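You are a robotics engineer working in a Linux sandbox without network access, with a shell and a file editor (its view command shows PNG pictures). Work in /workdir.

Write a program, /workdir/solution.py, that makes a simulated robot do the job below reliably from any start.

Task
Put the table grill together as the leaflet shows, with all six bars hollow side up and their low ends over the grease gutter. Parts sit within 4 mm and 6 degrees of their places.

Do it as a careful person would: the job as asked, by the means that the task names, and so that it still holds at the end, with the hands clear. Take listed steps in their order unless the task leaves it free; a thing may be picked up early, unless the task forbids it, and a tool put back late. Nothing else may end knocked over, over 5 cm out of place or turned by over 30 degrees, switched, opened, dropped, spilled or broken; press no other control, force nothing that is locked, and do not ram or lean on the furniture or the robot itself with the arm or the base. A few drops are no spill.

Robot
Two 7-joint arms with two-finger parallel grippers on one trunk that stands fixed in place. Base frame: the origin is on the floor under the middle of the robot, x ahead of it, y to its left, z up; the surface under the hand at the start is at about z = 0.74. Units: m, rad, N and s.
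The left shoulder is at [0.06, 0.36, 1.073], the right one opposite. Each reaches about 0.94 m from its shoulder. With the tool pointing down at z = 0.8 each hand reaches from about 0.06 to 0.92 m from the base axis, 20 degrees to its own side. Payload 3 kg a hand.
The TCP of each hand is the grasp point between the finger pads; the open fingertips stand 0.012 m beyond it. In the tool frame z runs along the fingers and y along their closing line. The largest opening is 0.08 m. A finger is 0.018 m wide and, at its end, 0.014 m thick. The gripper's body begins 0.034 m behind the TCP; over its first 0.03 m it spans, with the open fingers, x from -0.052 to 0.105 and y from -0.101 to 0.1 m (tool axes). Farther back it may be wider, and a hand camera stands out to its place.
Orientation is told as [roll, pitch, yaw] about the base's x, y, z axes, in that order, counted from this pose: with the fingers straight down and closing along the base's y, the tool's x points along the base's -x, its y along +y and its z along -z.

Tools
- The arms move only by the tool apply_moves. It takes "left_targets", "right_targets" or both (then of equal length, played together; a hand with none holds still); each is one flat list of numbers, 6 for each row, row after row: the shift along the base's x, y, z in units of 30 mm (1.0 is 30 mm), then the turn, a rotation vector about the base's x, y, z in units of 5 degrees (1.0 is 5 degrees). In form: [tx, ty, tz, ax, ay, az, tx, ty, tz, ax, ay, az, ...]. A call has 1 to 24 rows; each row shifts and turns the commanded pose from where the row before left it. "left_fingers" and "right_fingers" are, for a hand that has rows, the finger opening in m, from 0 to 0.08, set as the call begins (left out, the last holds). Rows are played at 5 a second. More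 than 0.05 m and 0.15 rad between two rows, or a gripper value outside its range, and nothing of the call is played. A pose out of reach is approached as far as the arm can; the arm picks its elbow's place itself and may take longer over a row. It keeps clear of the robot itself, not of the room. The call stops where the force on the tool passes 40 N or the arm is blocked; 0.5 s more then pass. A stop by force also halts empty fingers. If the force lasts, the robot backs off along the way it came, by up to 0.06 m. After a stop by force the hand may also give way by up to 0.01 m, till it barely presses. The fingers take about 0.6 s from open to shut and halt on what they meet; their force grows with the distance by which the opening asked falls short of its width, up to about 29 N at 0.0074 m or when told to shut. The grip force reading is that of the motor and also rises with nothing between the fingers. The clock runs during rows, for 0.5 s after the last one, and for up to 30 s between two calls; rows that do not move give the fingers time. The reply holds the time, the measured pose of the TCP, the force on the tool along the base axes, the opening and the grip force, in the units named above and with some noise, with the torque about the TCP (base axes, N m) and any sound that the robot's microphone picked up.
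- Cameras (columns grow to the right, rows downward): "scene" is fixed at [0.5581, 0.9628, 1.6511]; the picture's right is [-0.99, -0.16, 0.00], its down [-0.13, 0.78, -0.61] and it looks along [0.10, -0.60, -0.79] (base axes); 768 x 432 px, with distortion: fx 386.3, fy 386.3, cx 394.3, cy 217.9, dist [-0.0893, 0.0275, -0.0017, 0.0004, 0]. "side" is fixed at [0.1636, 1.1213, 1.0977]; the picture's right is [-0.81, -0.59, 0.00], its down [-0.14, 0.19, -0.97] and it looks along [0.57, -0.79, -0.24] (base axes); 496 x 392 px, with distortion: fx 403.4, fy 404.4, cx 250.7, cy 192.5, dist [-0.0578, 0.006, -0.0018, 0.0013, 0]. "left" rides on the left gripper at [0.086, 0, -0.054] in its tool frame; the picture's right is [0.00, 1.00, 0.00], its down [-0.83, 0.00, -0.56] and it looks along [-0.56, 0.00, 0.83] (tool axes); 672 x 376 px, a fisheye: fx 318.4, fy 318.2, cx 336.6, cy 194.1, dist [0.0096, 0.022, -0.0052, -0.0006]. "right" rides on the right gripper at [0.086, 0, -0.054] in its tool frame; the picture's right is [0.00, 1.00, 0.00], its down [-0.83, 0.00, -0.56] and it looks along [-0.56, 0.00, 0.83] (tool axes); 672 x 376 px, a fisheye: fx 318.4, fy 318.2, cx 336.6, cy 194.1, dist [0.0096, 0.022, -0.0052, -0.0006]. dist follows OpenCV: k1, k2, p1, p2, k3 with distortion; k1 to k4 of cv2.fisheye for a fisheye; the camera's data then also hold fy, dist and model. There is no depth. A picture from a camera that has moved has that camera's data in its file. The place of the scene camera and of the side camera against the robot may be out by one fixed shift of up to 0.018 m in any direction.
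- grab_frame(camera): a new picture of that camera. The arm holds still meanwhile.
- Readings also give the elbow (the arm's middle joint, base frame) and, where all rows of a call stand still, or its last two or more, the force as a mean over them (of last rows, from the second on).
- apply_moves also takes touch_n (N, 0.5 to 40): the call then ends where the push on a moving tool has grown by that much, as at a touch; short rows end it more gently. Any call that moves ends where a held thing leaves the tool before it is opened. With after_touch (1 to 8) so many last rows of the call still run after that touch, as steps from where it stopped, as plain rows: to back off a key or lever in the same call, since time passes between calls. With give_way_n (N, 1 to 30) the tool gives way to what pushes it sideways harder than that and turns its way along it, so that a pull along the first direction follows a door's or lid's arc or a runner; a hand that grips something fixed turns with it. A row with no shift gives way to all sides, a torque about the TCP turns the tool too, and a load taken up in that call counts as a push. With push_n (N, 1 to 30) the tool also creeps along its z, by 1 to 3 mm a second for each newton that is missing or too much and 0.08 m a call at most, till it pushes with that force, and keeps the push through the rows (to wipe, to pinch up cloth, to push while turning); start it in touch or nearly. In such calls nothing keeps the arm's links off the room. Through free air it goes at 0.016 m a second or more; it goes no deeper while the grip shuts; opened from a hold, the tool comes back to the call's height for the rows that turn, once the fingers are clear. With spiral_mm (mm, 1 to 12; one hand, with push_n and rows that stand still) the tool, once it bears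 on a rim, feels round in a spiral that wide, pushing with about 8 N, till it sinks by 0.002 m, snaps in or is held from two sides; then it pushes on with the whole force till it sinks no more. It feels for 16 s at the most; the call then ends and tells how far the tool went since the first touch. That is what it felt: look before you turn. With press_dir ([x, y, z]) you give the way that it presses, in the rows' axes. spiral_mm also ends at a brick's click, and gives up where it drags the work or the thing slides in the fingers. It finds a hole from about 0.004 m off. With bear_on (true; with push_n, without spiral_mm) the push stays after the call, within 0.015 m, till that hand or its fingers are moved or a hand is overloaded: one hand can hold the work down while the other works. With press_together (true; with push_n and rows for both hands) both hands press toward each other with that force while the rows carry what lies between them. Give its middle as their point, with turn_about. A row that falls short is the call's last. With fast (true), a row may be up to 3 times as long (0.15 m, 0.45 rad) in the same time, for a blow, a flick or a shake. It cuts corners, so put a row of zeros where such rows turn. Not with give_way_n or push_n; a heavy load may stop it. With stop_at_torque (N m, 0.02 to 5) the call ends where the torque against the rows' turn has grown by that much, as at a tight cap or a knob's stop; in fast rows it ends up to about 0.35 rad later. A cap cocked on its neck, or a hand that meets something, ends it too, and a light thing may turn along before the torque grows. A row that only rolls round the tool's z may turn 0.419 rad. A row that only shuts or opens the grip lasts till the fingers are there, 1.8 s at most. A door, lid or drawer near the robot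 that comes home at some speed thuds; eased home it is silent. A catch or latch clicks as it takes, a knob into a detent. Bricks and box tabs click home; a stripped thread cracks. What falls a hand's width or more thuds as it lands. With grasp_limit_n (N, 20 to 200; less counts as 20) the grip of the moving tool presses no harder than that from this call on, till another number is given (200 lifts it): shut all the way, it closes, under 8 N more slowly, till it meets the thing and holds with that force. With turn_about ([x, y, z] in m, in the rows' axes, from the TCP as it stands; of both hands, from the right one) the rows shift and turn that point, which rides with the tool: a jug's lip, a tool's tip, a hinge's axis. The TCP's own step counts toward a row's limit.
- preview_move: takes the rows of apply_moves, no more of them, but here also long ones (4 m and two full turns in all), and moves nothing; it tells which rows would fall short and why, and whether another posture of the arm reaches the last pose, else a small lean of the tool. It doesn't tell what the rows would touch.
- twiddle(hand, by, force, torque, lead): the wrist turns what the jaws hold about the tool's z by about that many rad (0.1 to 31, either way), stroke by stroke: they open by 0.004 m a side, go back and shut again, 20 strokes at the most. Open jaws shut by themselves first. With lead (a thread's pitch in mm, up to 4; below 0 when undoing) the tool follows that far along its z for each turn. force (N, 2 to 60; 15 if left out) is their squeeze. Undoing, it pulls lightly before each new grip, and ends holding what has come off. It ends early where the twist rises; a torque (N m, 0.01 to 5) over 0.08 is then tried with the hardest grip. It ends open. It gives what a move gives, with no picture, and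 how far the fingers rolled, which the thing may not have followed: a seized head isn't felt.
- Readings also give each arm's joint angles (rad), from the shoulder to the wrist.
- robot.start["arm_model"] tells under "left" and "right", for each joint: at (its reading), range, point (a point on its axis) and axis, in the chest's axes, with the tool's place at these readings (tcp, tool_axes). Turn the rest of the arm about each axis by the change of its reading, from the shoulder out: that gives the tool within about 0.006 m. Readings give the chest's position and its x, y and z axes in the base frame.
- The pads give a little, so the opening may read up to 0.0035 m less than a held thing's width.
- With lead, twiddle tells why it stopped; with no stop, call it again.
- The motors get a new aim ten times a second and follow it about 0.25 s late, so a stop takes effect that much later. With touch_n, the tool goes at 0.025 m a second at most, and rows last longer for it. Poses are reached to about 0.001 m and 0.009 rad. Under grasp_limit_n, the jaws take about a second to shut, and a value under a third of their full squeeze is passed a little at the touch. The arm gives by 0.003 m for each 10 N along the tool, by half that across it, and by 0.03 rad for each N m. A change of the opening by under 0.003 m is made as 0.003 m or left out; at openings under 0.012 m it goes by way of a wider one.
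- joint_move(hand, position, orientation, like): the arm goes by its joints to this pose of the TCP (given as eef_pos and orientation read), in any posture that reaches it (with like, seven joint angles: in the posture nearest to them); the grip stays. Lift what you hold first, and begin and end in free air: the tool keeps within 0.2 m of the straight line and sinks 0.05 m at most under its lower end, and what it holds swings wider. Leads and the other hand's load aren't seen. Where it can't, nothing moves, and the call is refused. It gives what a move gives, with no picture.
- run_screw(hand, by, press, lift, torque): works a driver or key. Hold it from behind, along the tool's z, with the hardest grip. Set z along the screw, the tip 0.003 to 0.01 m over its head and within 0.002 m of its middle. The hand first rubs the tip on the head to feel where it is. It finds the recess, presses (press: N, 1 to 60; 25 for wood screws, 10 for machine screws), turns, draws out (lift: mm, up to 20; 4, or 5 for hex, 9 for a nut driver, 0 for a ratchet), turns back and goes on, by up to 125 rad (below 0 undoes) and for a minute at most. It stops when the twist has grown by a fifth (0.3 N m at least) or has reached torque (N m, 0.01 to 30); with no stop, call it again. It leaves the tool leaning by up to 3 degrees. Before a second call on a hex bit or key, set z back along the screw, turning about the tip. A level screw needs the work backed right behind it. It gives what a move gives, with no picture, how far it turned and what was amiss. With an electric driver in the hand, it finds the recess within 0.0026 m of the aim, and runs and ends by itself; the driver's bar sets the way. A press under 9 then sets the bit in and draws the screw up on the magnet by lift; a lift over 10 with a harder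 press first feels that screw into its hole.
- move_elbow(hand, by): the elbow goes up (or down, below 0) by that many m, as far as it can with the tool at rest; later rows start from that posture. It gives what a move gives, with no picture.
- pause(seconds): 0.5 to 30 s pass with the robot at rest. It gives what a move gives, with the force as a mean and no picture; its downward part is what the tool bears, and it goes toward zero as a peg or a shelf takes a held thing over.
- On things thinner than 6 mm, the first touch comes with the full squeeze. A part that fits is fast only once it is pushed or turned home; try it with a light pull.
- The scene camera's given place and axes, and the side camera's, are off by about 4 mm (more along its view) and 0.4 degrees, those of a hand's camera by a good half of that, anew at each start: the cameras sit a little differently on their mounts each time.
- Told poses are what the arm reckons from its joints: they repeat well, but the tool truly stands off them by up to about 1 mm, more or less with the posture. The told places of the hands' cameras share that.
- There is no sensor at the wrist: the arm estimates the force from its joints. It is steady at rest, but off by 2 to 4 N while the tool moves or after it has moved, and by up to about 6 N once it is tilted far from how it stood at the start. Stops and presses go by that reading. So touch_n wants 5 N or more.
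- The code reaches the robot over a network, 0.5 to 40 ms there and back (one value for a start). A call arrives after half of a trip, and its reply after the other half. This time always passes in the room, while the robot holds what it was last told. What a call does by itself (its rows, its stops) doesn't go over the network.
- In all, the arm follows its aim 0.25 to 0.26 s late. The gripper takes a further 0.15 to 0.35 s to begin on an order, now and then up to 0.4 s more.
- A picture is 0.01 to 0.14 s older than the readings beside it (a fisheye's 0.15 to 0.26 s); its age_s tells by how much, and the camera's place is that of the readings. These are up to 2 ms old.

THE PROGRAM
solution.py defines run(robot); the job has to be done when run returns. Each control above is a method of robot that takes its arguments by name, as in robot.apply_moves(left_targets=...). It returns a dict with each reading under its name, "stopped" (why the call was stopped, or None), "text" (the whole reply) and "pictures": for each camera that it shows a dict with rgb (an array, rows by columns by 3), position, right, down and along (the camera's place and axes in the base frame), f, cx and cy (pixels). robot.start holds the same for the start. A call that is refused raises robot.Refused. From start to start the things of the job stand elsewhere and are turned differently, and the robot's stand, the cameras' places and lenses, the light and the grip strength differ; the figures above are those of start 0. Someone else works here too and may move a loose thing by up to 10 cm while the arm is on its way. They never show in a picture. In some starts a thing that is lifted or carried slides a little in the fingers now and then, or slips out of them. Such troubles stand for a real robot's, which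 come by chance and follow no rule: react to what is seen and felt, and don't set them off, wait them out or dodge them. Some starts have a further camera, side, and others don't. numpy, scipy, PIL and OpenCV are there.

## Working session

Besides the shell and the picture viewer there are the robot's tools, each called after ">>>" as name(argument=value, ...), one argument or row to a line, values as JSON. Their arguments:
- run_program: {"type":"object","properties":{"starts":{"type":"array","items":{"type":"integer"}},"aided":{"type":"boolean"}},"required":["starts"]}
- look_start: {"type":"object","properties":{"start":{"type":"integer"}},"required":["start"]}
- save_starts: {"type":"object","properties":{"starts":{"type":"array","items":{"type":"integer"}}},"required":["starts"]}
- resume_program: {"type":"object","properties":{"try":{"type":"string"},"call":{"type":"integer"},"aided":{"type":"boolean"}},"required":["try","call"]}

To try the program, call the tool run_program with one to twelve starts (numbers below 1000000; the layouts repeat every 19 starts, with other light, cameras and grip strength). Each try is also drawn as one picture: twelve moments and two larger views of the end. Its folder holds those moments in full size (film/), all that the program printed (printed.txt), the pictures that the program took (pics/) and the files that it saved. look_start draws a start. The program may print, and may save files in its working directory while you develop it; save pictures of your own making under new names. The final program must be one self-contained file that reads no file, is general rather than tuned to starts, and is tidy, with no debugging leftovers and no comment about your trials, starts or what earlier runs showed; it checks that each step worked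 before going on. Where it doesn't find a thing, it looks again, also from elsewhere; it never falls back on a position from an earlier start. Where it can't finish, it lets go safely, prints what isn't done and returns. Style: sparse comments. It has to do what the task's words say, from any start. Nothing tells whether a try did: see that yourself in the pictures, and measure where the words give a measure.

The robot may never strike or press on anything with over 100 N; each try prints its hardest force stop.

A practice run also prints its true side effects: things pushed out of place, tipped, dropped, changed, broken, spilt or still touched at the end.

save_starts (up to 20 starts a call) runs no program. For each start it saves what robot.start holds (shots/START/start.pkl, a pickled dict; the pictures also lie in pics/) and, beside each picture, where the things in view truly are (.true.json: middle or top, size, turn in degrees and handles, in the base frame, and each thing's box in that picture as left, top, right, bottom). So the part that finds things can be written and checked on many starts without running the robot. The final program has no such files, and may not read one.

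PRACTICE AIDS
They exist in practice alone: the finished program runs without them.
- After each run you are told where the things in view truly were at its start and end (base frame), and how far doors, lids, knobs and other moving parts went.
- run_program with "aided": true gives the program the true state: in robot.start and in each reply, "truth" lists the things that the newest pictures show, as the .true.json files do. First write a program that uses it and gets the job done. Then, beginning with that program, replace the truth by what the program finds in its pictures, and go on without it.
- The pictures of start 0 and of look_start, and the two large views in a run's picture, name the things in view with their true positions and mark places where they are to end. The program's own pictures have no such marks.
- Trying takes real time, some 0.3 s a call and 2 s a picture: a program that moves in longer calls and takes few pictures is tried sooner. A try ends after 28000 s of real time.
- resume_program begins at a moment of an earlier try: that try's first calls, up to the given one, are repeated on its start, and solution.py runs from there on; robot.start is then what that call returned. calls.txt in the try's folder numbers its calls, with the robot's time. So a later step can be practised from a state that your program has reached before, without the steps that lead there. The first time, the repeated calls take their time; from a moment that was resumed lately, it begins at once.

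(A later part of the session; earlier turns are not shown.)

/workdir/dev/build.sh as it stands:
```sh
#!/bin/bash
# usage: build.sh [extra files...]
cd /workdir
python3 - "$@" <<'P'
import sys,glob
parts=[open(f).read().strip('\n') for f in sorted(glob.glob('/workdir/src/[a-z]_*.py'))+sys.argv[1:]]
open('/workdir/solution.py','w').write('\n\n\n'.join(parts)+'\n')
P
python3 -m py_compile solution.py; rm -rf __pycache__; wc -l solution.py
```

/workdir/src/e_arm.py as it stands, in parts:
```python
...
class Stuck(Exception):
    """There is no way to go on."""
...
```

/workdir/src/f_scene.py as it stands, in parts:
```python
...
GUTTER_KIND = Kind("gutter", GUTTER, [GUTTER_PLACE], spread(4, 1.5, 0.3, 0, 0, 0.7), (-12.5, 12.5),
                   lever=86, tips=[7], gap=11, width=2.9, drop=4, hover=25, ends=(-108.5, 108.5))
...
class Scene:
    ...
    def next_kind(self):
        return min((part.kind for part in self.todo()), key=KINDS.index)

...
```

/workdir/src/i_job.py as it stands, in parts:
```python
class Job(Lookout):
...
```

```bash
cd /workdir/dev; OMP_NUM_THREADS=1 timeout 500 python3 sim.py none 0 2>&1 | cut -c1-70 | tail -21; python3 mkresume.py 092_start168 121; cd ..; cat > exp/x32.py <<'P'
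_adv=Job.advance
def advance(self):
    if self.scene.next_kind() is GUTTER_KIND: raise Stuck('enough')
    _adv(self)
Job.advance=advance
P
dev/build.sh exp/common.py exp/trace.py exp/state.py exp/x32.py; sed -n '119,123p' runs/092_start168/calls.txt
```

```text
none:0:0 ok c0L r1L r0L g0L 5s
none:1:0 ok g-R dragL(-8,-8) c0L r1L r0L g0L 15s
none:2:0 ok dragL(-4,4) c0L r0L r1L g0R 6s
none:3:0 ok g-R dragL(-10,-2) c0L r1L r0L g0R 12s
none:4:0 ok c0L r1L r0L g0L 5s
none:5:0 ok g-R dragL(-18,4) c0L r1L r0L g0R 12s
none:6:0 ok g-L dragL(-6,-2) c0L r0L r1L g0L 13s
none:7:0 ok g-L dragL(-18,2) c0L r0L r1L g0L 10s
none:8:0 ok dragL(-12,-2) c0L r0L r1L g0L 11s
none:9:0 ok g-L dragL(-12,-0) c0L r0L r1L g0L 11s
none:10:0 ok g-L dragL(-10,-0) c0L r1L r0L g0L 13s
none:11:0 ok c0L r1L r0L g0R 6s
none:12:0 ok dragL(-4,2) c0L r1L r0L g0L 6s
none:13:0 ok dragL(-8,-2) c0L r1L r0L g0L 7s
none:14:0 ok c0L r1L r0L g0R 4s
none:15:0 ok dragR(-10,2) c0L r1L r0L g0L 9s
none:16:0 ok g-L dragL(-20,2) c0L r0L r1L g0L 10s
none:17:0 ok g-L dragR(-10,-0) c0L r0L r1L g0L 13s
none:18:0 ok g-L dragL(-14,-4) c0L r0L r1L g0L 13s
snapshot at call 121
1928 solution.py
119 260.9 s grab_frame
120 274.1 s apply_moves
121 274.1 s grab_frame
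122 282.2 s apply_moves
123 284.0 s apply_moves
```

>>> resume_program(
  try="092_start168",
  call=121,
)

```text
start 168: the program ran to its end; ended at 601 s after 121 calls; force stops 0; side effects: none; picture: runs/093_start168/film.png
truly, at the start (base frame, m): table brazier middle [0.809, 0.235, 0.789], turned -87.0 degrees; coal pan middle [0.776, 0.673, 0.754], turned -128.0 degrees; grease gutter middle [0.628, 0.2, 0.75], turned 113.0 degrees; notched rail middle [0.756, 0.506, 0.771], turned -6.0 degrees; notched rail middle [0.751, 0.456, 0.771], turned -6.0 degrees; grill bar middle [0.694, 0.019, 0.769], turned -90.0 degrees; grill bar middle [0.694, -0.021, 0.769], turned -90.0 degrees; grill bar middle [0.694, -0.061, 0.769], turned -90.0 degrees; grill bar middle [0.694, -0.101, 0.769], turned -90.0 degrees; grill bar middle [0.694, -0.141, 0.769], turned -90.0 degrees; grill bar middle [0.694, -0.181, 0.769], turned -90.0 degrees; notched block middle [0.694, -0.081, 0.754], turned -90.0 degrees; slotted block middle [0.754, 0.481, 0.752], turned -96.0 degrees
truly, at the end (base frame, m): table brazier middle [0.611, 0.254, 0.789], turned -87.0 degrees; coal pan middle [0.629, 0.255, 0.778], turned -87.0 degrees; grease gutter middle [0.597, 0.569, 0.75], turned 90.0 degrees; notched rail middle [0.569, 0.252, 0.823], turned -87.0 degrees; notched rail middle [0.689, 0.258, 0.831], turned -87.0 degrees; grill bar middle [0.694, 0.019, 0.769], turned -90.0 degrees; grill bar middle [0.694, -0.021, 0.769], turned -90.0 degrees; grill bar middle [0.694, -0.061, 0.769], turned -90.0 degrees; grill bar middle [0.694, -0.101, 0.769], turned -90.0 degrees; grill bar middle [0.694, -0.141, 0.769], turned -90.0 degrees; grill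 bar middle [0.694, -0.181, 0.769], turned -90.0 degrees
Trying again: the left arm was stopped on its way.
Trying again: the rail has left the fingers.
Stopping: enough.
Not in place: 1 x gutter, 6 x bar
real 582 cpu 64
```

```bash
cd /workdir; dev/build.sh; awk 'length>120' solution.py; python3 -m pyflakes solution.py 2>/dev/null; grep -n 'open(\|pickle\|json\|truth' solution.py; cp solution.py dev/final_v9.py; rm -rf dev/src_v9; cp -r src dev/src_v9; cat dev/grade2.py | head -30
```

```text
1778 solution.py
"""grade2.py FILE: lines 'start: brazier x y yaw | pan x y z yaw | gutter ... | rails ... | bars ...' in mm, degrees"""
import sys,numpy as np
for line in open(sys.argv[1]):
    if not line.strip(): continue
    s,rest=line.split(':');G=[np.array(g.split(),float) for g in rest.split('|')]
    b=G[0];pan,gut,rails,bars=(g.reshape(-1,4) for g in G[1:])
    # the yaw is told to 1 degree only: take the value within that rounding which the rails and bars agree with
    def errs(yaw):
        a=np.radians(yaw);R=np.array([[np.cos(a),np.sin(a)],[-np.sin(a),np.cos(a)]])
        loc=lambda t:np.r_[R@(t[:2]-b[:2])-[0,18],t[2]]
        E={'pan':[loc(pan[0])-[0,0,778]],'gut':[loc(gut[0])-[0,-99.5,808]],'rail':[loc(t)-([0,60,831] if loc(t)[1]>0 else [0,-60,823]) for t in rails]}
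        E['bar']=[v-[x,-12,846] for v,x in zip(sorted((loc(t) for t in bars),key=lambda v:v[0]),np.linspace(-90,90,6))]
        return E
    worst=lambda E:max(np.linalg.norm(e) for v in E.values() for e in v)
    E=errs(b[2]);W=[worst(errs(b[2]+d)) for d in np.linspace(-.5,.5,11)]
    yaws=np.r_[pan[:,3],gut[:,3],rails[:,3],bars[:,3]];dy=np.abs((yaws-b[2]+90)%180-90).max()
    print(s,'n',len(rails),len(bars),'worst %.1f mm (%.1f-%.1f)'%(worst(E),min(W),max(W)),'yaw %.0f'%dy,{k:round(float(max(np.linalg.norm(e) for e in v)),1) for k,v in E.items()})
```

>>> run_program(
  starts=[412,413,414,415,416,417,418,419,420,421,422,423],
)

```text
start 412: the program ran to its end; ended at 527 s after 272 calls; force stops 0; side effects: none; picture: runs/094_start412/film.png
truly, at the start (base frame, m): table brazier middle [0.818, 0.103, 0.789], turned -87.0 degrees; coal pan middle [0.717, 0.582, 0.754], turned 70.0 degrees; grease gutter middle [0.569, 0.17, 0.75], turned -92.0 degrees; notched rail middle [0.781, 0.374, 0.771], turned 9.0 degrees; notched rail middle [0.789, 0.325, 0.771], turned 9.0 degrees; grill bar middle [0.62, -0.106, 0.769], turned -78.0 degrees; grill bar middle [0.628, -0.145, 0.769], turned -78.0 degrees; grill bar middle [0.636, -0.185, 0.769], turned -78.0 degrees; grill bar middle [0.644, -0.224, 0.769], turned -78.0 degrees; grill bar middle [0.652, -0.263, 0.769], turned -78.0 degrees; grill bar middle [0.66, -0.302, 0.769], turned -78.0 degrees; notched block middle [0.64, -0.204, 0.754], turned -78.0 degrees; slotted block middle [0.785, 0.349, 0.752], turned -81.0 degrees
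truly, at the end (base frame, m): table brazier middle [0.74, 0.086, 0.789], turned -87.0 degrees; coal pan middle [0.758, 0.088, 0.778], turned 94.0 degrees; grease gutter middle [0.658, 0.082, 0.808], turned -87.0 degrees; notched rail middle [0.818, 0.09, 0.831], turned -87.0 degrees; notched rail middle [0.698, 0.084, 0.823], turned -87.0 degrees; grill bar middle [0.742, 0.14, 0.846], turned -87.0 degrees; grill bar middle [0.74, 0.176, 0.846], turned -87.0 degrees; grill bar middle [0.745, 0.068, 0.846], turned -87.0 degrees; grill bar middle [0.749, -0.004, 0.846], turned -87.0 degrees; grill bar middle [0.748, 0.032, 0.846], turned -87.0 degrees; grill bar middle [0.743, 0.104, 0.846], turned -87.0 degrees
Trying again: the left arm was stopped on its way.
Trying again: the rail has left the fingers.
The grill is put together.

start 413: the program ran to its end; ended at 518 s after 264 calls; force stops 0; side effects: none; picture: runs/094_start413/film.png
truly, at the start (base frame, m): table brazier middle [0.743, 0.167, 0.789], turned -95.0 degrees; coal pan middle [0.788, 0.637, 0.754], turned 116.0 degrees; grease gutter middle [0.569, 0.191, 0.75], turned -93.0 degrees; notched rail middle [0.69, 0.423, 0.771], turned 2.0 degrees; notched rail middle [0.691, 0.373, 0.771], turned 2.0 degrees; grill bar middle [0.701, -0.059, 0.769], turned -112.0 degrees; grill bar middle [0.687, -0.096, 0.769], turned -112.0 degrees; grill bar middle [0.672, -0.133, 0.769], turned -112.0 degrees; grill bar middle [0.657, -0.171, 0.769], turned -112.0 degrees; grill bar middle [0.642, -0.208, 0.769], turned -112.0 degrees; grill bar middle [0.628, -0.245, 0.769], turned -112.0 degrees; slotted block middle [0.691, 0.398, 0.752], turned -88.0 degrees; notched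 block middle [0.664, -0.152, 0.754], turned -112.0 degrees
truly, at the end (base frame, m): table brazier middle [0.743, 0.167, 0.789], turned -95.0 degrees; coal pan middle [0.761, 0.166, 0.778], turned 85.0 degrees; grease gutter middle [0.663, 0.174, 0.808], turned -95.0 degrees; notched rail middle [0.702, 0.171, 0.823], turned -95.0 degrees; notched rail middle [0.821, 0.16, 0.831], turned -95.0 degrees; grill bar middle [0.741, 0.077, 0.846], turned 85.0 degrees; grill bar middle [0.747, 0.148, 0.846], turned -95.0 degrees; grill bar middle [0.749, 0.184, 0.846], turned -95.0 degrees; grill bar middle [0.753, 0.22, 0.846], turned -95.0 degrees; grill bar middle [0.758, 0.256, 0.846], turned -95.0 degrees; grill bar middle [0.743, 0.113, 0.846], turned -95.0 degrees; slotted block middle [0.691, 0.398, 0.752], turned -88.0 degrees
Trying again: the coal pan is no longer where it was.
The grill is put together.

start 414: the program ran to its end; ended at 495 s after 256 calls; force stops 0; side effects: none; picture: runs/094_start414/film.png
truly, at the start (base frame, m): table brazier middle [0.768, 0.149, 0.789], turned -179.0 degrees; coal pan middle [0.715, 0.683, 0.754], turned -110.0 degrees; grease gutter middle [0.665, 0.321, 0.75], turned -168.0 degrees; notched rail middle [0.666, 0.49, 0.771], turned 1.0 degrees; notched rail middle [0.667, 0.44, 0.771], turned 1.0 degrees; grill bar middle [0.731, -0.021, 0.769], turned -71.0 degrees; grill bar middle [0.744, -0.059, 0.769], turned -71.0 degrees; grill bar middle [0.757, -0.096, 0.769], turned -71.0 degrees; grill bar middle [0.77, -0.134, 0.769], turned -71.0 degrees; grill bar middle [0.783, -0.172, 0.769], turned -71.0 degrees; grill bar middle [0.796, -0.21, 0.769], turned -71.0 degrees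; notched block middle [0.763, -0.115, 0.754], turned -71.0 degrees; slotted block middle [0.667, 0.465, 0.752], turned -89.0 degrees
truly, at the end (base frame, m): table brazier middle [0.768, 0.149, 0.789], turned -179.0 degrees; coal pan middle [0.769, 0.131, 0.778], turned -178.0 degrees; grease gutter middle [0.767, 0.23, 0.808], turned -178.0 degrees; notched rail middle [0.768, 0.191, 0.823], turned 2.0 degrees; notched rail middle [0.77, 0.071, 0.831], turned 1.0 degrees; grill bar middle [0.858, 0.147, 0.846], turned -179.0 degrees; grill bar middle [0.786, 0.144, 0.846], turned -179.0 degrees; grill bar middle [0.822, 0.146, 0.846], turned -179.0 degrees; grill bar middle [0.679, 0.141, 0.846], turned 1.0 degrees; grill bar middle [0.715, 0.142, 0.846], turned 1.0 degrees; grill bar middle [0.75, 0.144, 0.846], turned 1.0 degrees; slotted block middle [0.666, 0.464, 0.752], turned -88.0 degrees
Trying again: the gutter is no longer where it was.
The grill is put together.

start 415: the program ran to its end; ended at 645 s after 325 calls; force stops 0; side effects: none; picture: runs/094_start415/film.png
truly, at the start (base frame, m): table brazier middle [0.809, 0.235, 0.789], turned -87.0 degrees; coal pan middle [0.776, 0.673, 0.754], turned -128.0 degrees; grease gutter middle [0.628, 0.2, 0.75], turned 113.0 degrees; notched rail middle [0.756, 0.506, 0.771], turned -6.0 degrees; notched rail middle [0.751, 0.456, 0.771], turned -6.0 degrees; grill bar middle [0.694, 0.019, 0.769], turned -90.0 degrees; grill bar middle [0.694, -0.021, 0.769], turned -90.0 degrees; grill bar middle [0.694, -0.061, 0.769], turned -90.0 degrees; grill bar middle [0.694, -0.101, 0.769], turned -90.0 degrees; grill bar middle [0.694, -0.141, 0.769], turned -90.0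 degrees; grill bar middle [0.694, -0.181, 0.769], turned -90.0 degrees; notched block middle [0.694, -0.081, 0.754], turned -90.0 degrees
truly, at the end (base frame, m): table brazier middle [0.611, 0.254, 0.789], turned -87.0 degrees; coal pan middle [0.628, 0.256, 0.778], turned -87.0 degrees; grease gutter middle [0.53, 0.251, 0.808], turned 93.0 degrees; notched rail middle [0.569, 0.252, 0.823], turned -87.0 degrees; notched rail middle [0.688, 0.259, 0.831], turned -87.0 degrees; grill bar middle [0.615, 0.273, 0.846], turned -87.0 degrees; grill bar middle [0.616, 0.237, 0.846], turned -87.0 degrees; grill bar middle [0.611, 0.345, 0.846], turned -87.0 degrees; grill bar middle [0.613, 0.309, 0.846], turned -87.0 degrees; grill bar middle [0.62, 0.165, 0.846], turned -87.0 degrees; grill bar middle [0.618, 0.201, 0.846], turned -87.0 degrees
Trying again: the gutter has left the fingers.
Trying again: the left arm was stopped on its way.
Trying again: the coal pan has left the fingers.
Trying again: the gutter has left the fingers.
The grill is put together.

start 416: the program ran to its end; ended at 555 s after 281 calls; force stops 0; side effects: none; picture: runs/094_start416/film.png
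truly, at the start (base frame, m): table brazier middle [0.769, 0.052, 0.789], turned -92.0 degrees; coal pan middle [0.765, 0.523, 0.754], turned 100.0 degrees; grease gutter middle [0.581, 0.12, 0.75], turned 95.0 degrees; notched rail middle [0.803, 0.313, 0.771], turned 3.0 degrees; notched rail middle [0.805, 0.263, 0.771], turned 3.0 degrees; grill bar middle [0.758, -0.184, 0.769], turned -98.0 degrees; grill bar middle [0.753, -0.224, 0.769], turned -98.0 degrees; grill bar middle [0.747, -0.263, 0.769], turned -98.0 degrees; grill bar middle [0.742, -0.303, 0.769], turned -98.0 degrees; grill bar middle [0.737, -0.343, 0.769], turned -98.0 degrees; grill bar middle [0.731, -0.382, 0.769], turned -98.0 degrees; notched block middle [0.745, -0.283, 0.754], turned -98.0 degrees; slotted block middle [0.804, 0.288, 0.752], turned -87.0 degrees
truly, at the end (base frame, m): table brazier middle [0.672, 0.03, 0.789], turned -93.0 degrees; coal pan middle [0.689, 0.029, 0.778], turned 87.0 degrees; grease gutter middle [0.59, 0.034, 0.808], turned 88.0 degrees; notched rail middle [0.749, 0.026, 0.831], turned -93.0 degrees; notched rail middle [0.63, 0.032, 0.823], turned -93.0 degrees; grill bar middle [0.672, -0.06, 0.846], turned 87.0 degrees; grill bar middle [0.674, -0.024, 0.846], turned -93.0 degrees; grill bar middle [0.679, 0.084, 0.846], turned -93.0 degrees; grill bar middle [0.681, 0.12, 0.846], turned -93.0 degrees; grill bar middle [0.676, 0.012, 0.846], turned -93.0 degrees; grill bar middle [0.677, 0.048, 0.846], turned -93.0 degrees
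The grill is put together.

start 417: the program ran to its end; ended at 574 s after 292 calls; force stops 0; side effects: none; picture: runs/094_start417/film.png
truly, at the start (base frame, m): table brazier middle [0.813, 0.073, 0.789], turned -102.0 degrees; coal pan middle [0.852, 0.469, 0.754], turned 21.0 degrees; grease gutter middle [0.639, 0.054, 0.75], turned 83.0 degrees; notched rail middle [0.74, 0.34, 0.771], turned 0.0 degrees; notched rail middle [0.74, 0.29, 0.771], turned 0.0 degrees; grill bar middle [0.806, -0.187, 0.769], turned -116.0 degrees; grill bar middle [0.789, -0.223, 0.769], turned -116.0 degrees; grill bar middle [0.771, -0.259, 0.769], turned -116.0 degrees; grill bar middle [0.753, -0.295, 0.769], turned -116.0 degrees; grill bar middle [0.736, -0.331, 0.769], turned -116.0 degrees; grill bar middle [0.718, -0.366, 0.769], turned -116.0 degrees; slotted block middle [0.74, 0.315, 0.752], turned -90.0 degrees; notched block middle [0.762, -0.277, 0.754], turned -116.0 degrees
truly, at the end (base frame, m): table brazier middle [0.677, 0.039, 0.789], turned -101.0 degrees; coal pan middle [0.695, 0.036, 0.778], turned 79.0 degrees; grease gutter middle [0.597, 0.054, 0.808], turned 78.0 degrees; notched rail middle [0.753, 0.025, 0.831], turned -101.0 degrees; notched rail middle [0.636, 0.048, 0.823], turned -101.0 degrees; grill bar middle [0.685, 0.056, 0.846], turned -101.0 degrees; grill bar middle [0.677, 0.021, 0.846], turned -101.0 degrees; grill bar middle [0.699, 0.127, 0.846], turned -101.0 degrees; grill bar middle [0.672, -0.014, 0.846], turned -101.0 degrees; grill bar middle [0.692, 0.092, 0.846], turned -101.0 degrees; grill bar middle [0.664, -0.049, 0.846], turned -101.0 degrees
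Trying again: the left arm was stopped on its way.
Trying again: the coal pan has left the fingers.
The grill is put together.

start 418: the program ran to its end; ended at 470 s after 249 calls; force stops 0; side effects: none; picture: runs/094_start418/film.png
truly, at the start (base frame, m): table brazier middle [0.767, 0.216, 0.789], turned -84.0 degrees; coal pan middle [0.732, 0.678, 0.754], turned 143.0 degrees; grease gutter middle [0.57, 0.243, 0.75], turned -99.0 degrees; notched rail middle [0.802, 0.503, 0.771], turned 9.0 degrees; notched rail middle [0.81, 0.454, 0.771], turned 9.0 degrees; grill bar middle [0.696, -0.001, 0.769], turned -88.0 degrees; grill bar middle [0.697, -0.041, 0.769], turned -88.0 degrees; grill bar middle [0.698, -0.081, 0.769], turned -88.0 degrees; grill bar middle [0.699, -0.121, 0.769], turned -88.0 degrees; grill bar middle [0.701, -0.161, 0.769], turned -88.0 degrees; grill bar middle [0.702, -0.201, 0.769], turned -88.0 degrees; slotted block middle [0.806, 0.478, 0.752], turned -81.0 degrees; notched block middle [0.699, -0.101, 0.754], turned -88.0 degrees
truly, at the end (base frame, m): table brazier middle [0.767, 0.216, 0.789], turned -84.0 degrees; coal pan middle [0.785, 0.218, 0.778], turned 96.0 degrees; grease gutter middle [0.686, 0.207, 0.808], turned 96.0 degrees; notched rail middle [0.845, 0.225, 0.831], turned -84.0 degrees; notched rail middle [0.725, 0.212, 0.823], turned -84.0 degrees; grill bar middle [0.767, 0.271, 0.846], turned -84.0 degrees; grill bar middle [0.777, 0.163, 0.846], turned -84.0 degrees; grill bar middle [0.774, 0.199, 0.846], turned -84.0 degrees; grill bar middle [0.77, 0.235, 0.846], turned -84.0 degrees; grill bar middle [0.763, 0.307, 0.846], turned -84.0 degrees; grill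 bar middle [0.782, 0.128, 0.846], turned -84.0 degrees
The grill is put together.

start 419: the program ran to its end; ended at 583 s after 286 calls; force stops 0; side effects: none; picture: runs/094_start419/film.png
truly, at the start (base frame, m): table brazier middle [0.752, 0.23, 0.789], turned -174.0 degrees; coal pan middle [0.796, 0.633, 0.754], turned -105.0 degrees; grease gutter middle [0.732, 0.046, 0.75], turned -179.0 degrees; notched rail middle [0.737, 0.452, 0.771], turned 1.0 degrees; notched rail middle [0.738, 0.402, 0.771], turned 1.0 degrees; grill bar middle [0.83, -0.066, 0.769], turned -88.0 degrees; grill bar middle [0.831, -0.106, 0.769], turned -88.0 degrees; grill bar middle [0.832, -0.146, 0.769], turned -88.0 degrees; grill bar middle [0.833, -0.186, 0.769], turned -88.0 degrees; grill bar middle [0.834, -0.226, 0.769], turned -88.0 degrees; grill bar middle [0.836, -0.266, 0.769], turned -88.0 degrees; slotted block middle [0.737, 0.427, 0.752], turned -89.0 degrees; notched block middle [0.833, -0.166, 0.754], turned -88.0 degrees
truly, at the end (base frame, m): table brazier middle [0.68, 0.154, 0.789], turned -172.0 degrees; coal pan middle [0.683, 0.137, 0.778], turned -172.0 degrees; grease gutter middle [0.668, 0.235, 0.808], turned -172.0 degrees; notched rail middle [0.691, 0.077, 0.831], turned 8.0 degrees; notched rail middle [0.674, 0.196, 0.823], turned 8.0 degrees; grill bar middle [0.77, 0.162, 0.846], turned -172.0 degrees; grill bar middle [0.698, 0.151, 0.846], turned 8.0 degrees; grill bar middle [0.734, 0.156, 0.846], turned 8.0 degrees; grill bar middle [0.592, 0.134, 0.846], turned 8.0 degrees; grill bar middle [0.663, 0.145, 0.846], turned 8.0 degrees; grill bar middle [0.627, 0.141, 0.846], turned 8.0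 degrees
The grill is put together.

start 420: the program ran to its end; ended at 523 s after 261 calls; force stops 0; side effects: none; picture: runs/094_start420/film.png
truly, at the start (base frame, m): table brazier middle [0.748, 0.165, 0.789], turned -93.0 degrees; coal pan middle [0.729, 0.659, 0.754], turned 50.0 degrees; grease gutter middle [0.603, -0.017, 0.75], turned 88.0 degrees; notched rail middle [0.811, 0.451, 0.771], turned 11.0 degrees; notched rail middle [0.82, 0.402, 0.771], turned 11.0 degrees; grill bar middle [0.765, -0.034, 0.769], turned -88.0 degrees; grill bar middle [0.766, -0.074, 0.769], turned -88.0 degrees; grill bar middle [0.768, -0.114, 0.769], turned -88.0 degrees; grill bar middle [0.769, -0.154, 0.769], turned -88.0 degrees; grill bar middle [0.77, -0.194, 0.769], turned -88.0 degrees; grill bar middle [0.771, -0.234, 0.769], turned -88.0 degrees; notched block middle [0.768, -0.134, 0.754], turned -88.0 degrees
truly, at the end (base frame, m): table brazier middle [0.708, 0.199, 0.789], turned -94.0 degrees; coal pan middle [0.726, 0.198, 0.778], turned -94.0 degrees; grease gutter middle [0.627, 0.204, 0.808], turned 87.0 degrees; notched rail middle [0.786, 0.194, 0.831], turned -94.0 degrees; notched rail middle [0.666, 0.201, 0.823], turned -93.0 degrees; grill bar middle [0.714, 0.216, 0.846], turned -93.0 degrees; grill bar middle [0.716, 0.252, 0.846], turned -93.0 degrees; grill bar middle [0.719, 0.288, 0.846], turned -93.0 degrees; grill bar middle [0.707, 0.108, 0.846], turned -93.0 degrees; grill bar middle [0.71, 0.144, 0.846], turned -93.0 degrees; grill bar middle [0.712, 0.18, 0.846], turned -93.0 degrees
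The grill is put together.

start 421: the program ran to its end; ended at 547 s after 279 calls; force stops 0; side effects: none; picture: runs/094_start421/film.png
truly, at the start (base frame, m): table brazier middle [0.75, 0.168, 0.789], turned -92.0 degrees; coal pan middle [0.723, 0.635, 0.754], turned 68.0 degrees; grease gutter middle [0.592, 0.066, 0.75], turned -100.0 degrees; notched rail middle [0.805, 0.444, 0.771], turned -2.0 degrees; notched rail middle [0.803, 0.394, 0.771], turned -2.0 degrees; grill bar middle [0.84, -0.076, 0.769], turned -120.0 degrees; grill bar middle [0.82, -0.111, 0.769], turned -120.0 degrees; grill bar middle [0.8, -0.146, 0.769], turned -120.0 degrees; grill bar middle [0.78, -0.181, 0.769], turned -120.0 degrees; grill bar middle [0.761, -0.215, 0.769], turned -120.0 degrees; grill bar middle [0.741, -0.25, 0.769], turned -120.0 degrees; notched block middle [0.79, -0.163, 0.754], turned -120.0 degrees; slotted block middle [0.804, 0.419, 0.752], turned -92.0 degrees
truly, at the end (base frame, m): table brazier middle [0.652, 0.15, 0.789], turned -92.0 degrees; coal pan middle [0.67, 0.149, 0.778], turned 88.0 degrees; grease gutter middle [0.571, 0.154, 0.808], turned -92.0 degrees; notched rail middle [0.729, 0.147, 0.831], turned -92.0 degrees; notched rail middle [0.61, 0.152, 0.823], turned -92.0 degrees; grill bar middle [0.661, 0.24, 0.846], turned -92.0 degrees; grill bar middle [0.659, 0.204, 0.846], turned -92.0 degrees; grill bar middle [0.653, 0.06, 0.846], turned -92.0 degrees; grill bar middle [0.658, 0.168, 0.846], turned -92.0 degrees; grill bar middle [0.656, 0.132, 0.846], turned -92.0 degrees; grill bar middle [0.655, 0.096, 0.846], turned -92.0 degrees
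The grill is put together.

start 422: the program ran to its end; ended at 497 s after 256 calls; force stops 0; side effects: none; picture: runs/094_start422/film.png
truly, at the start (base frame, m): table brazier middle [0.778, 0.216, 0.789], turned -87.0 degrees; coal pan middle [0.781, 0.685, 0.754], turned 149.0 degrees; grease gutter middle [0.634, 0.341, 0.75], turned -92.0 degrees; notched rail middle [0.779, 0.533, 0.771], turned -1.0 degrees; notched rail middle [0.778, 0.483, 0.771], turned -1.0 degrees; grill bar middle [0.685, -0.012, 0.769], turned -68.0 degrees; grill bar middle [0.701, -0.049, 0.769], turned -68.0 degrees; grill bar middle [0.716, -0.086, 0.769], turned -68.0 degrees; grill bar middle [0.731, -0.123, 0.769], turned -68.0 degrees; grill bar middle [0.746, -0.16, 0.769], turned -68.0 degrees; grill bar middle [0.762, -0.197, 0.769], turned -68.0 degrees; notched block middle [0.723, -0.104, 0.754], turned -68.0 degrees
truly, at the end (base frame, m): table brazier middle [0.778, 0.216, 0.789], turned -87.0 degrees; coal pan middle [0.796, 0.217, 0.778], turned 94.0 degrees; grease gutter middle [0.696, 0.212, 0.808], turned -87.0 degrees; notched rail middle [0.736, 0.213, 0.823], turned -87.0 degrees; notched rail middle [0.856, 0.22, 0.831], turned -86.0 degrees; grill bar middle [0.784, 0.198, 0.846], turned -86.0 degrees; grill bar middle [0.782, 0.234, 0.846], turned -86.0 degrees; grill bar middle [0.78, 0.27, 0.846], turned -86.0 degrees; grill bar middle [0.777, 0.306, 0.846], turned -86.0 degrees; grill bar middle [0.788, 0.126, 0.846], turned -86.0 degrees; grill bar middle [0.786, 0.162, 0.846], turned -86.0 degrees
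Trying again: the gutter is no longer where it was.
The grill is put together.

start 423: the program ran to its end; ended at 589 s after 291 calls; force stops 0; side effects: none; picture: runs/094_start423/film.png
truly, at the start (base frame, m): table brazier middle [0.843, 0.012, 0.789], turned -92.0 degrees; coal pan middle [0.84, 0.482, 0.754], turned 8.0 degrees; grease gutter middle [0.638, 0.007, 0.75], turned 84.0 degrees; notched rail middle [0.794, 0.298, 0.771], turned 8.0 degrees; notched rail middle [0.8, 0.249, 0.771], turned 8.0 degrees; grill bar middle [0.786, -0.204, 0.769], turned -89.0 degrees; grill bar middle [0.786, -0.244, 0.769], turned -89.0 degrees; grill bar middle [0.787, -0.284, 0.769], turned -89.0 degrees; grill bar middle [0.788, -0.324, 0.769], turned -89.0 degrees; grill bar middle [0.789, -0.364, 0.769], turned -89.0 degrees; grill bar middle [0.79, -0.404, 0.769], turned -89.0 degrees; notched block middle [0.788, -0.304, 0.754], turned -89.0 degrees; slotted block middle [0.797, 0.273, 0.752], turned -82.0 degrees
truly, at the end (base frame, m): table brazier middle [0.663, 0.039, 0.789], turned -94.0 degrees; coal pan middle [0.682, 0.038, 0.778], turned 86.0 degrees; grease gutter middle [0.583, 0.045, 0.808], turned 86.0 degrees; notched rail middle [0.741, 0.033, 0.831], turned -94.0 degrees; notched rail middle [0.621, 0.043, 0.823], turned -95.0 degrees; grill bar middle [0.675, 0.128, 0.846], turned -95.0 degrees; grill bar middle [0.672, 0.093, 0.846], turned -95.0 degrees; grill bar middle [0.662, -0.051, 0.846], turned -95.0 degrees; grill bar middle [0.67, 0.057, 0.846], turned -95.0 degrees; grill bar middle [0.664, -0.015, 0.846], turned -95.0 degrees; grill bar middle [0.667, 0.021, 0.846], turned -95.0 degrees
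Trying again: the brazier is no longer where it was.
The grill is put together.
```

```bash
cd /workdir && cmp solution.py dev/final_v9.py && echo same && wc -l solution.py && ls runs | tail -15 && ls runs/094_start415 && cat dev/grade2.py
```

```text
same
1778 solution.py
092_start189
092_start200
093_start168
094_start412
094_start413
094_start414
094_start415
094_start416
094_start417
094_start418
094_start419
094_start420
094_start421
094_start422
094_start423
calls.txt
film
film.png
pics
printed.txt
solution.py
"""grade2.py FILE: lines 'start: brazier x y yaw | pan x y z yaw | gutter ... | rails ... | bars ...' in mm, degrees"""
import sys,numpy as np
for line in open(sys.argv[1]):
    if not line.strip(): continue
    s,rest=line.split(':');G=[np.array(g.split(),float) for g in rest.split('|')]
    b=G[0];pan,gut,rails,bars=(g.reshape(-1,4) for g in G[1:])
    # the yaw is told to 1 degree only: take the value within that rounding which the rails and bars agree with
    def errs(yaw):
        a=np.radians(yaw);R=np.array([[np.cos(a),np.sin(a)],[-np.sin(a),np.cos(a)]])
        loc=lambda t:np.r_[R@(t[:2]-b[:2])-[0,18],t[2]]
        E={'pan':[loc(pan[0])-[0,0,778]],'gut':[loc(gut[0])-[0,-99.5,808]],'rail':[loc(t)-([0,60,831] if loc(t)[1]>0 else [0,-60,823]) for t in rails]}
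        E['bar']=[v-[x,-12,846] for v,x in zip(sorted((loc(t) for t in bars),key=lambda v:v[0]),np.linspace(-90,90,6))]
        return E
    worst=lambda E:max(np.linalg.norm(e) for v in E.values() for e in v)
    E=errs(b[2]);W=[worst(errs(b[2]+d)) for d in np.linspace(-.5,.5,11)]
    yaws=np.r_[pan[:,3],gut[:,3],rails[:,3],bars[:,3]];dy=np.abs((yaws-b[2]+90)%180-90).max()
    print(s,'n',len(rails),len(bars),'worst %.1f mm (%.1f-%.1f)'%(worst(E),min(W),max(W)),'yaw %.0f'%dy,{k:round(float(max(np.linalg.norm(e) for e in v)),1) for k,v in E.items()})
```

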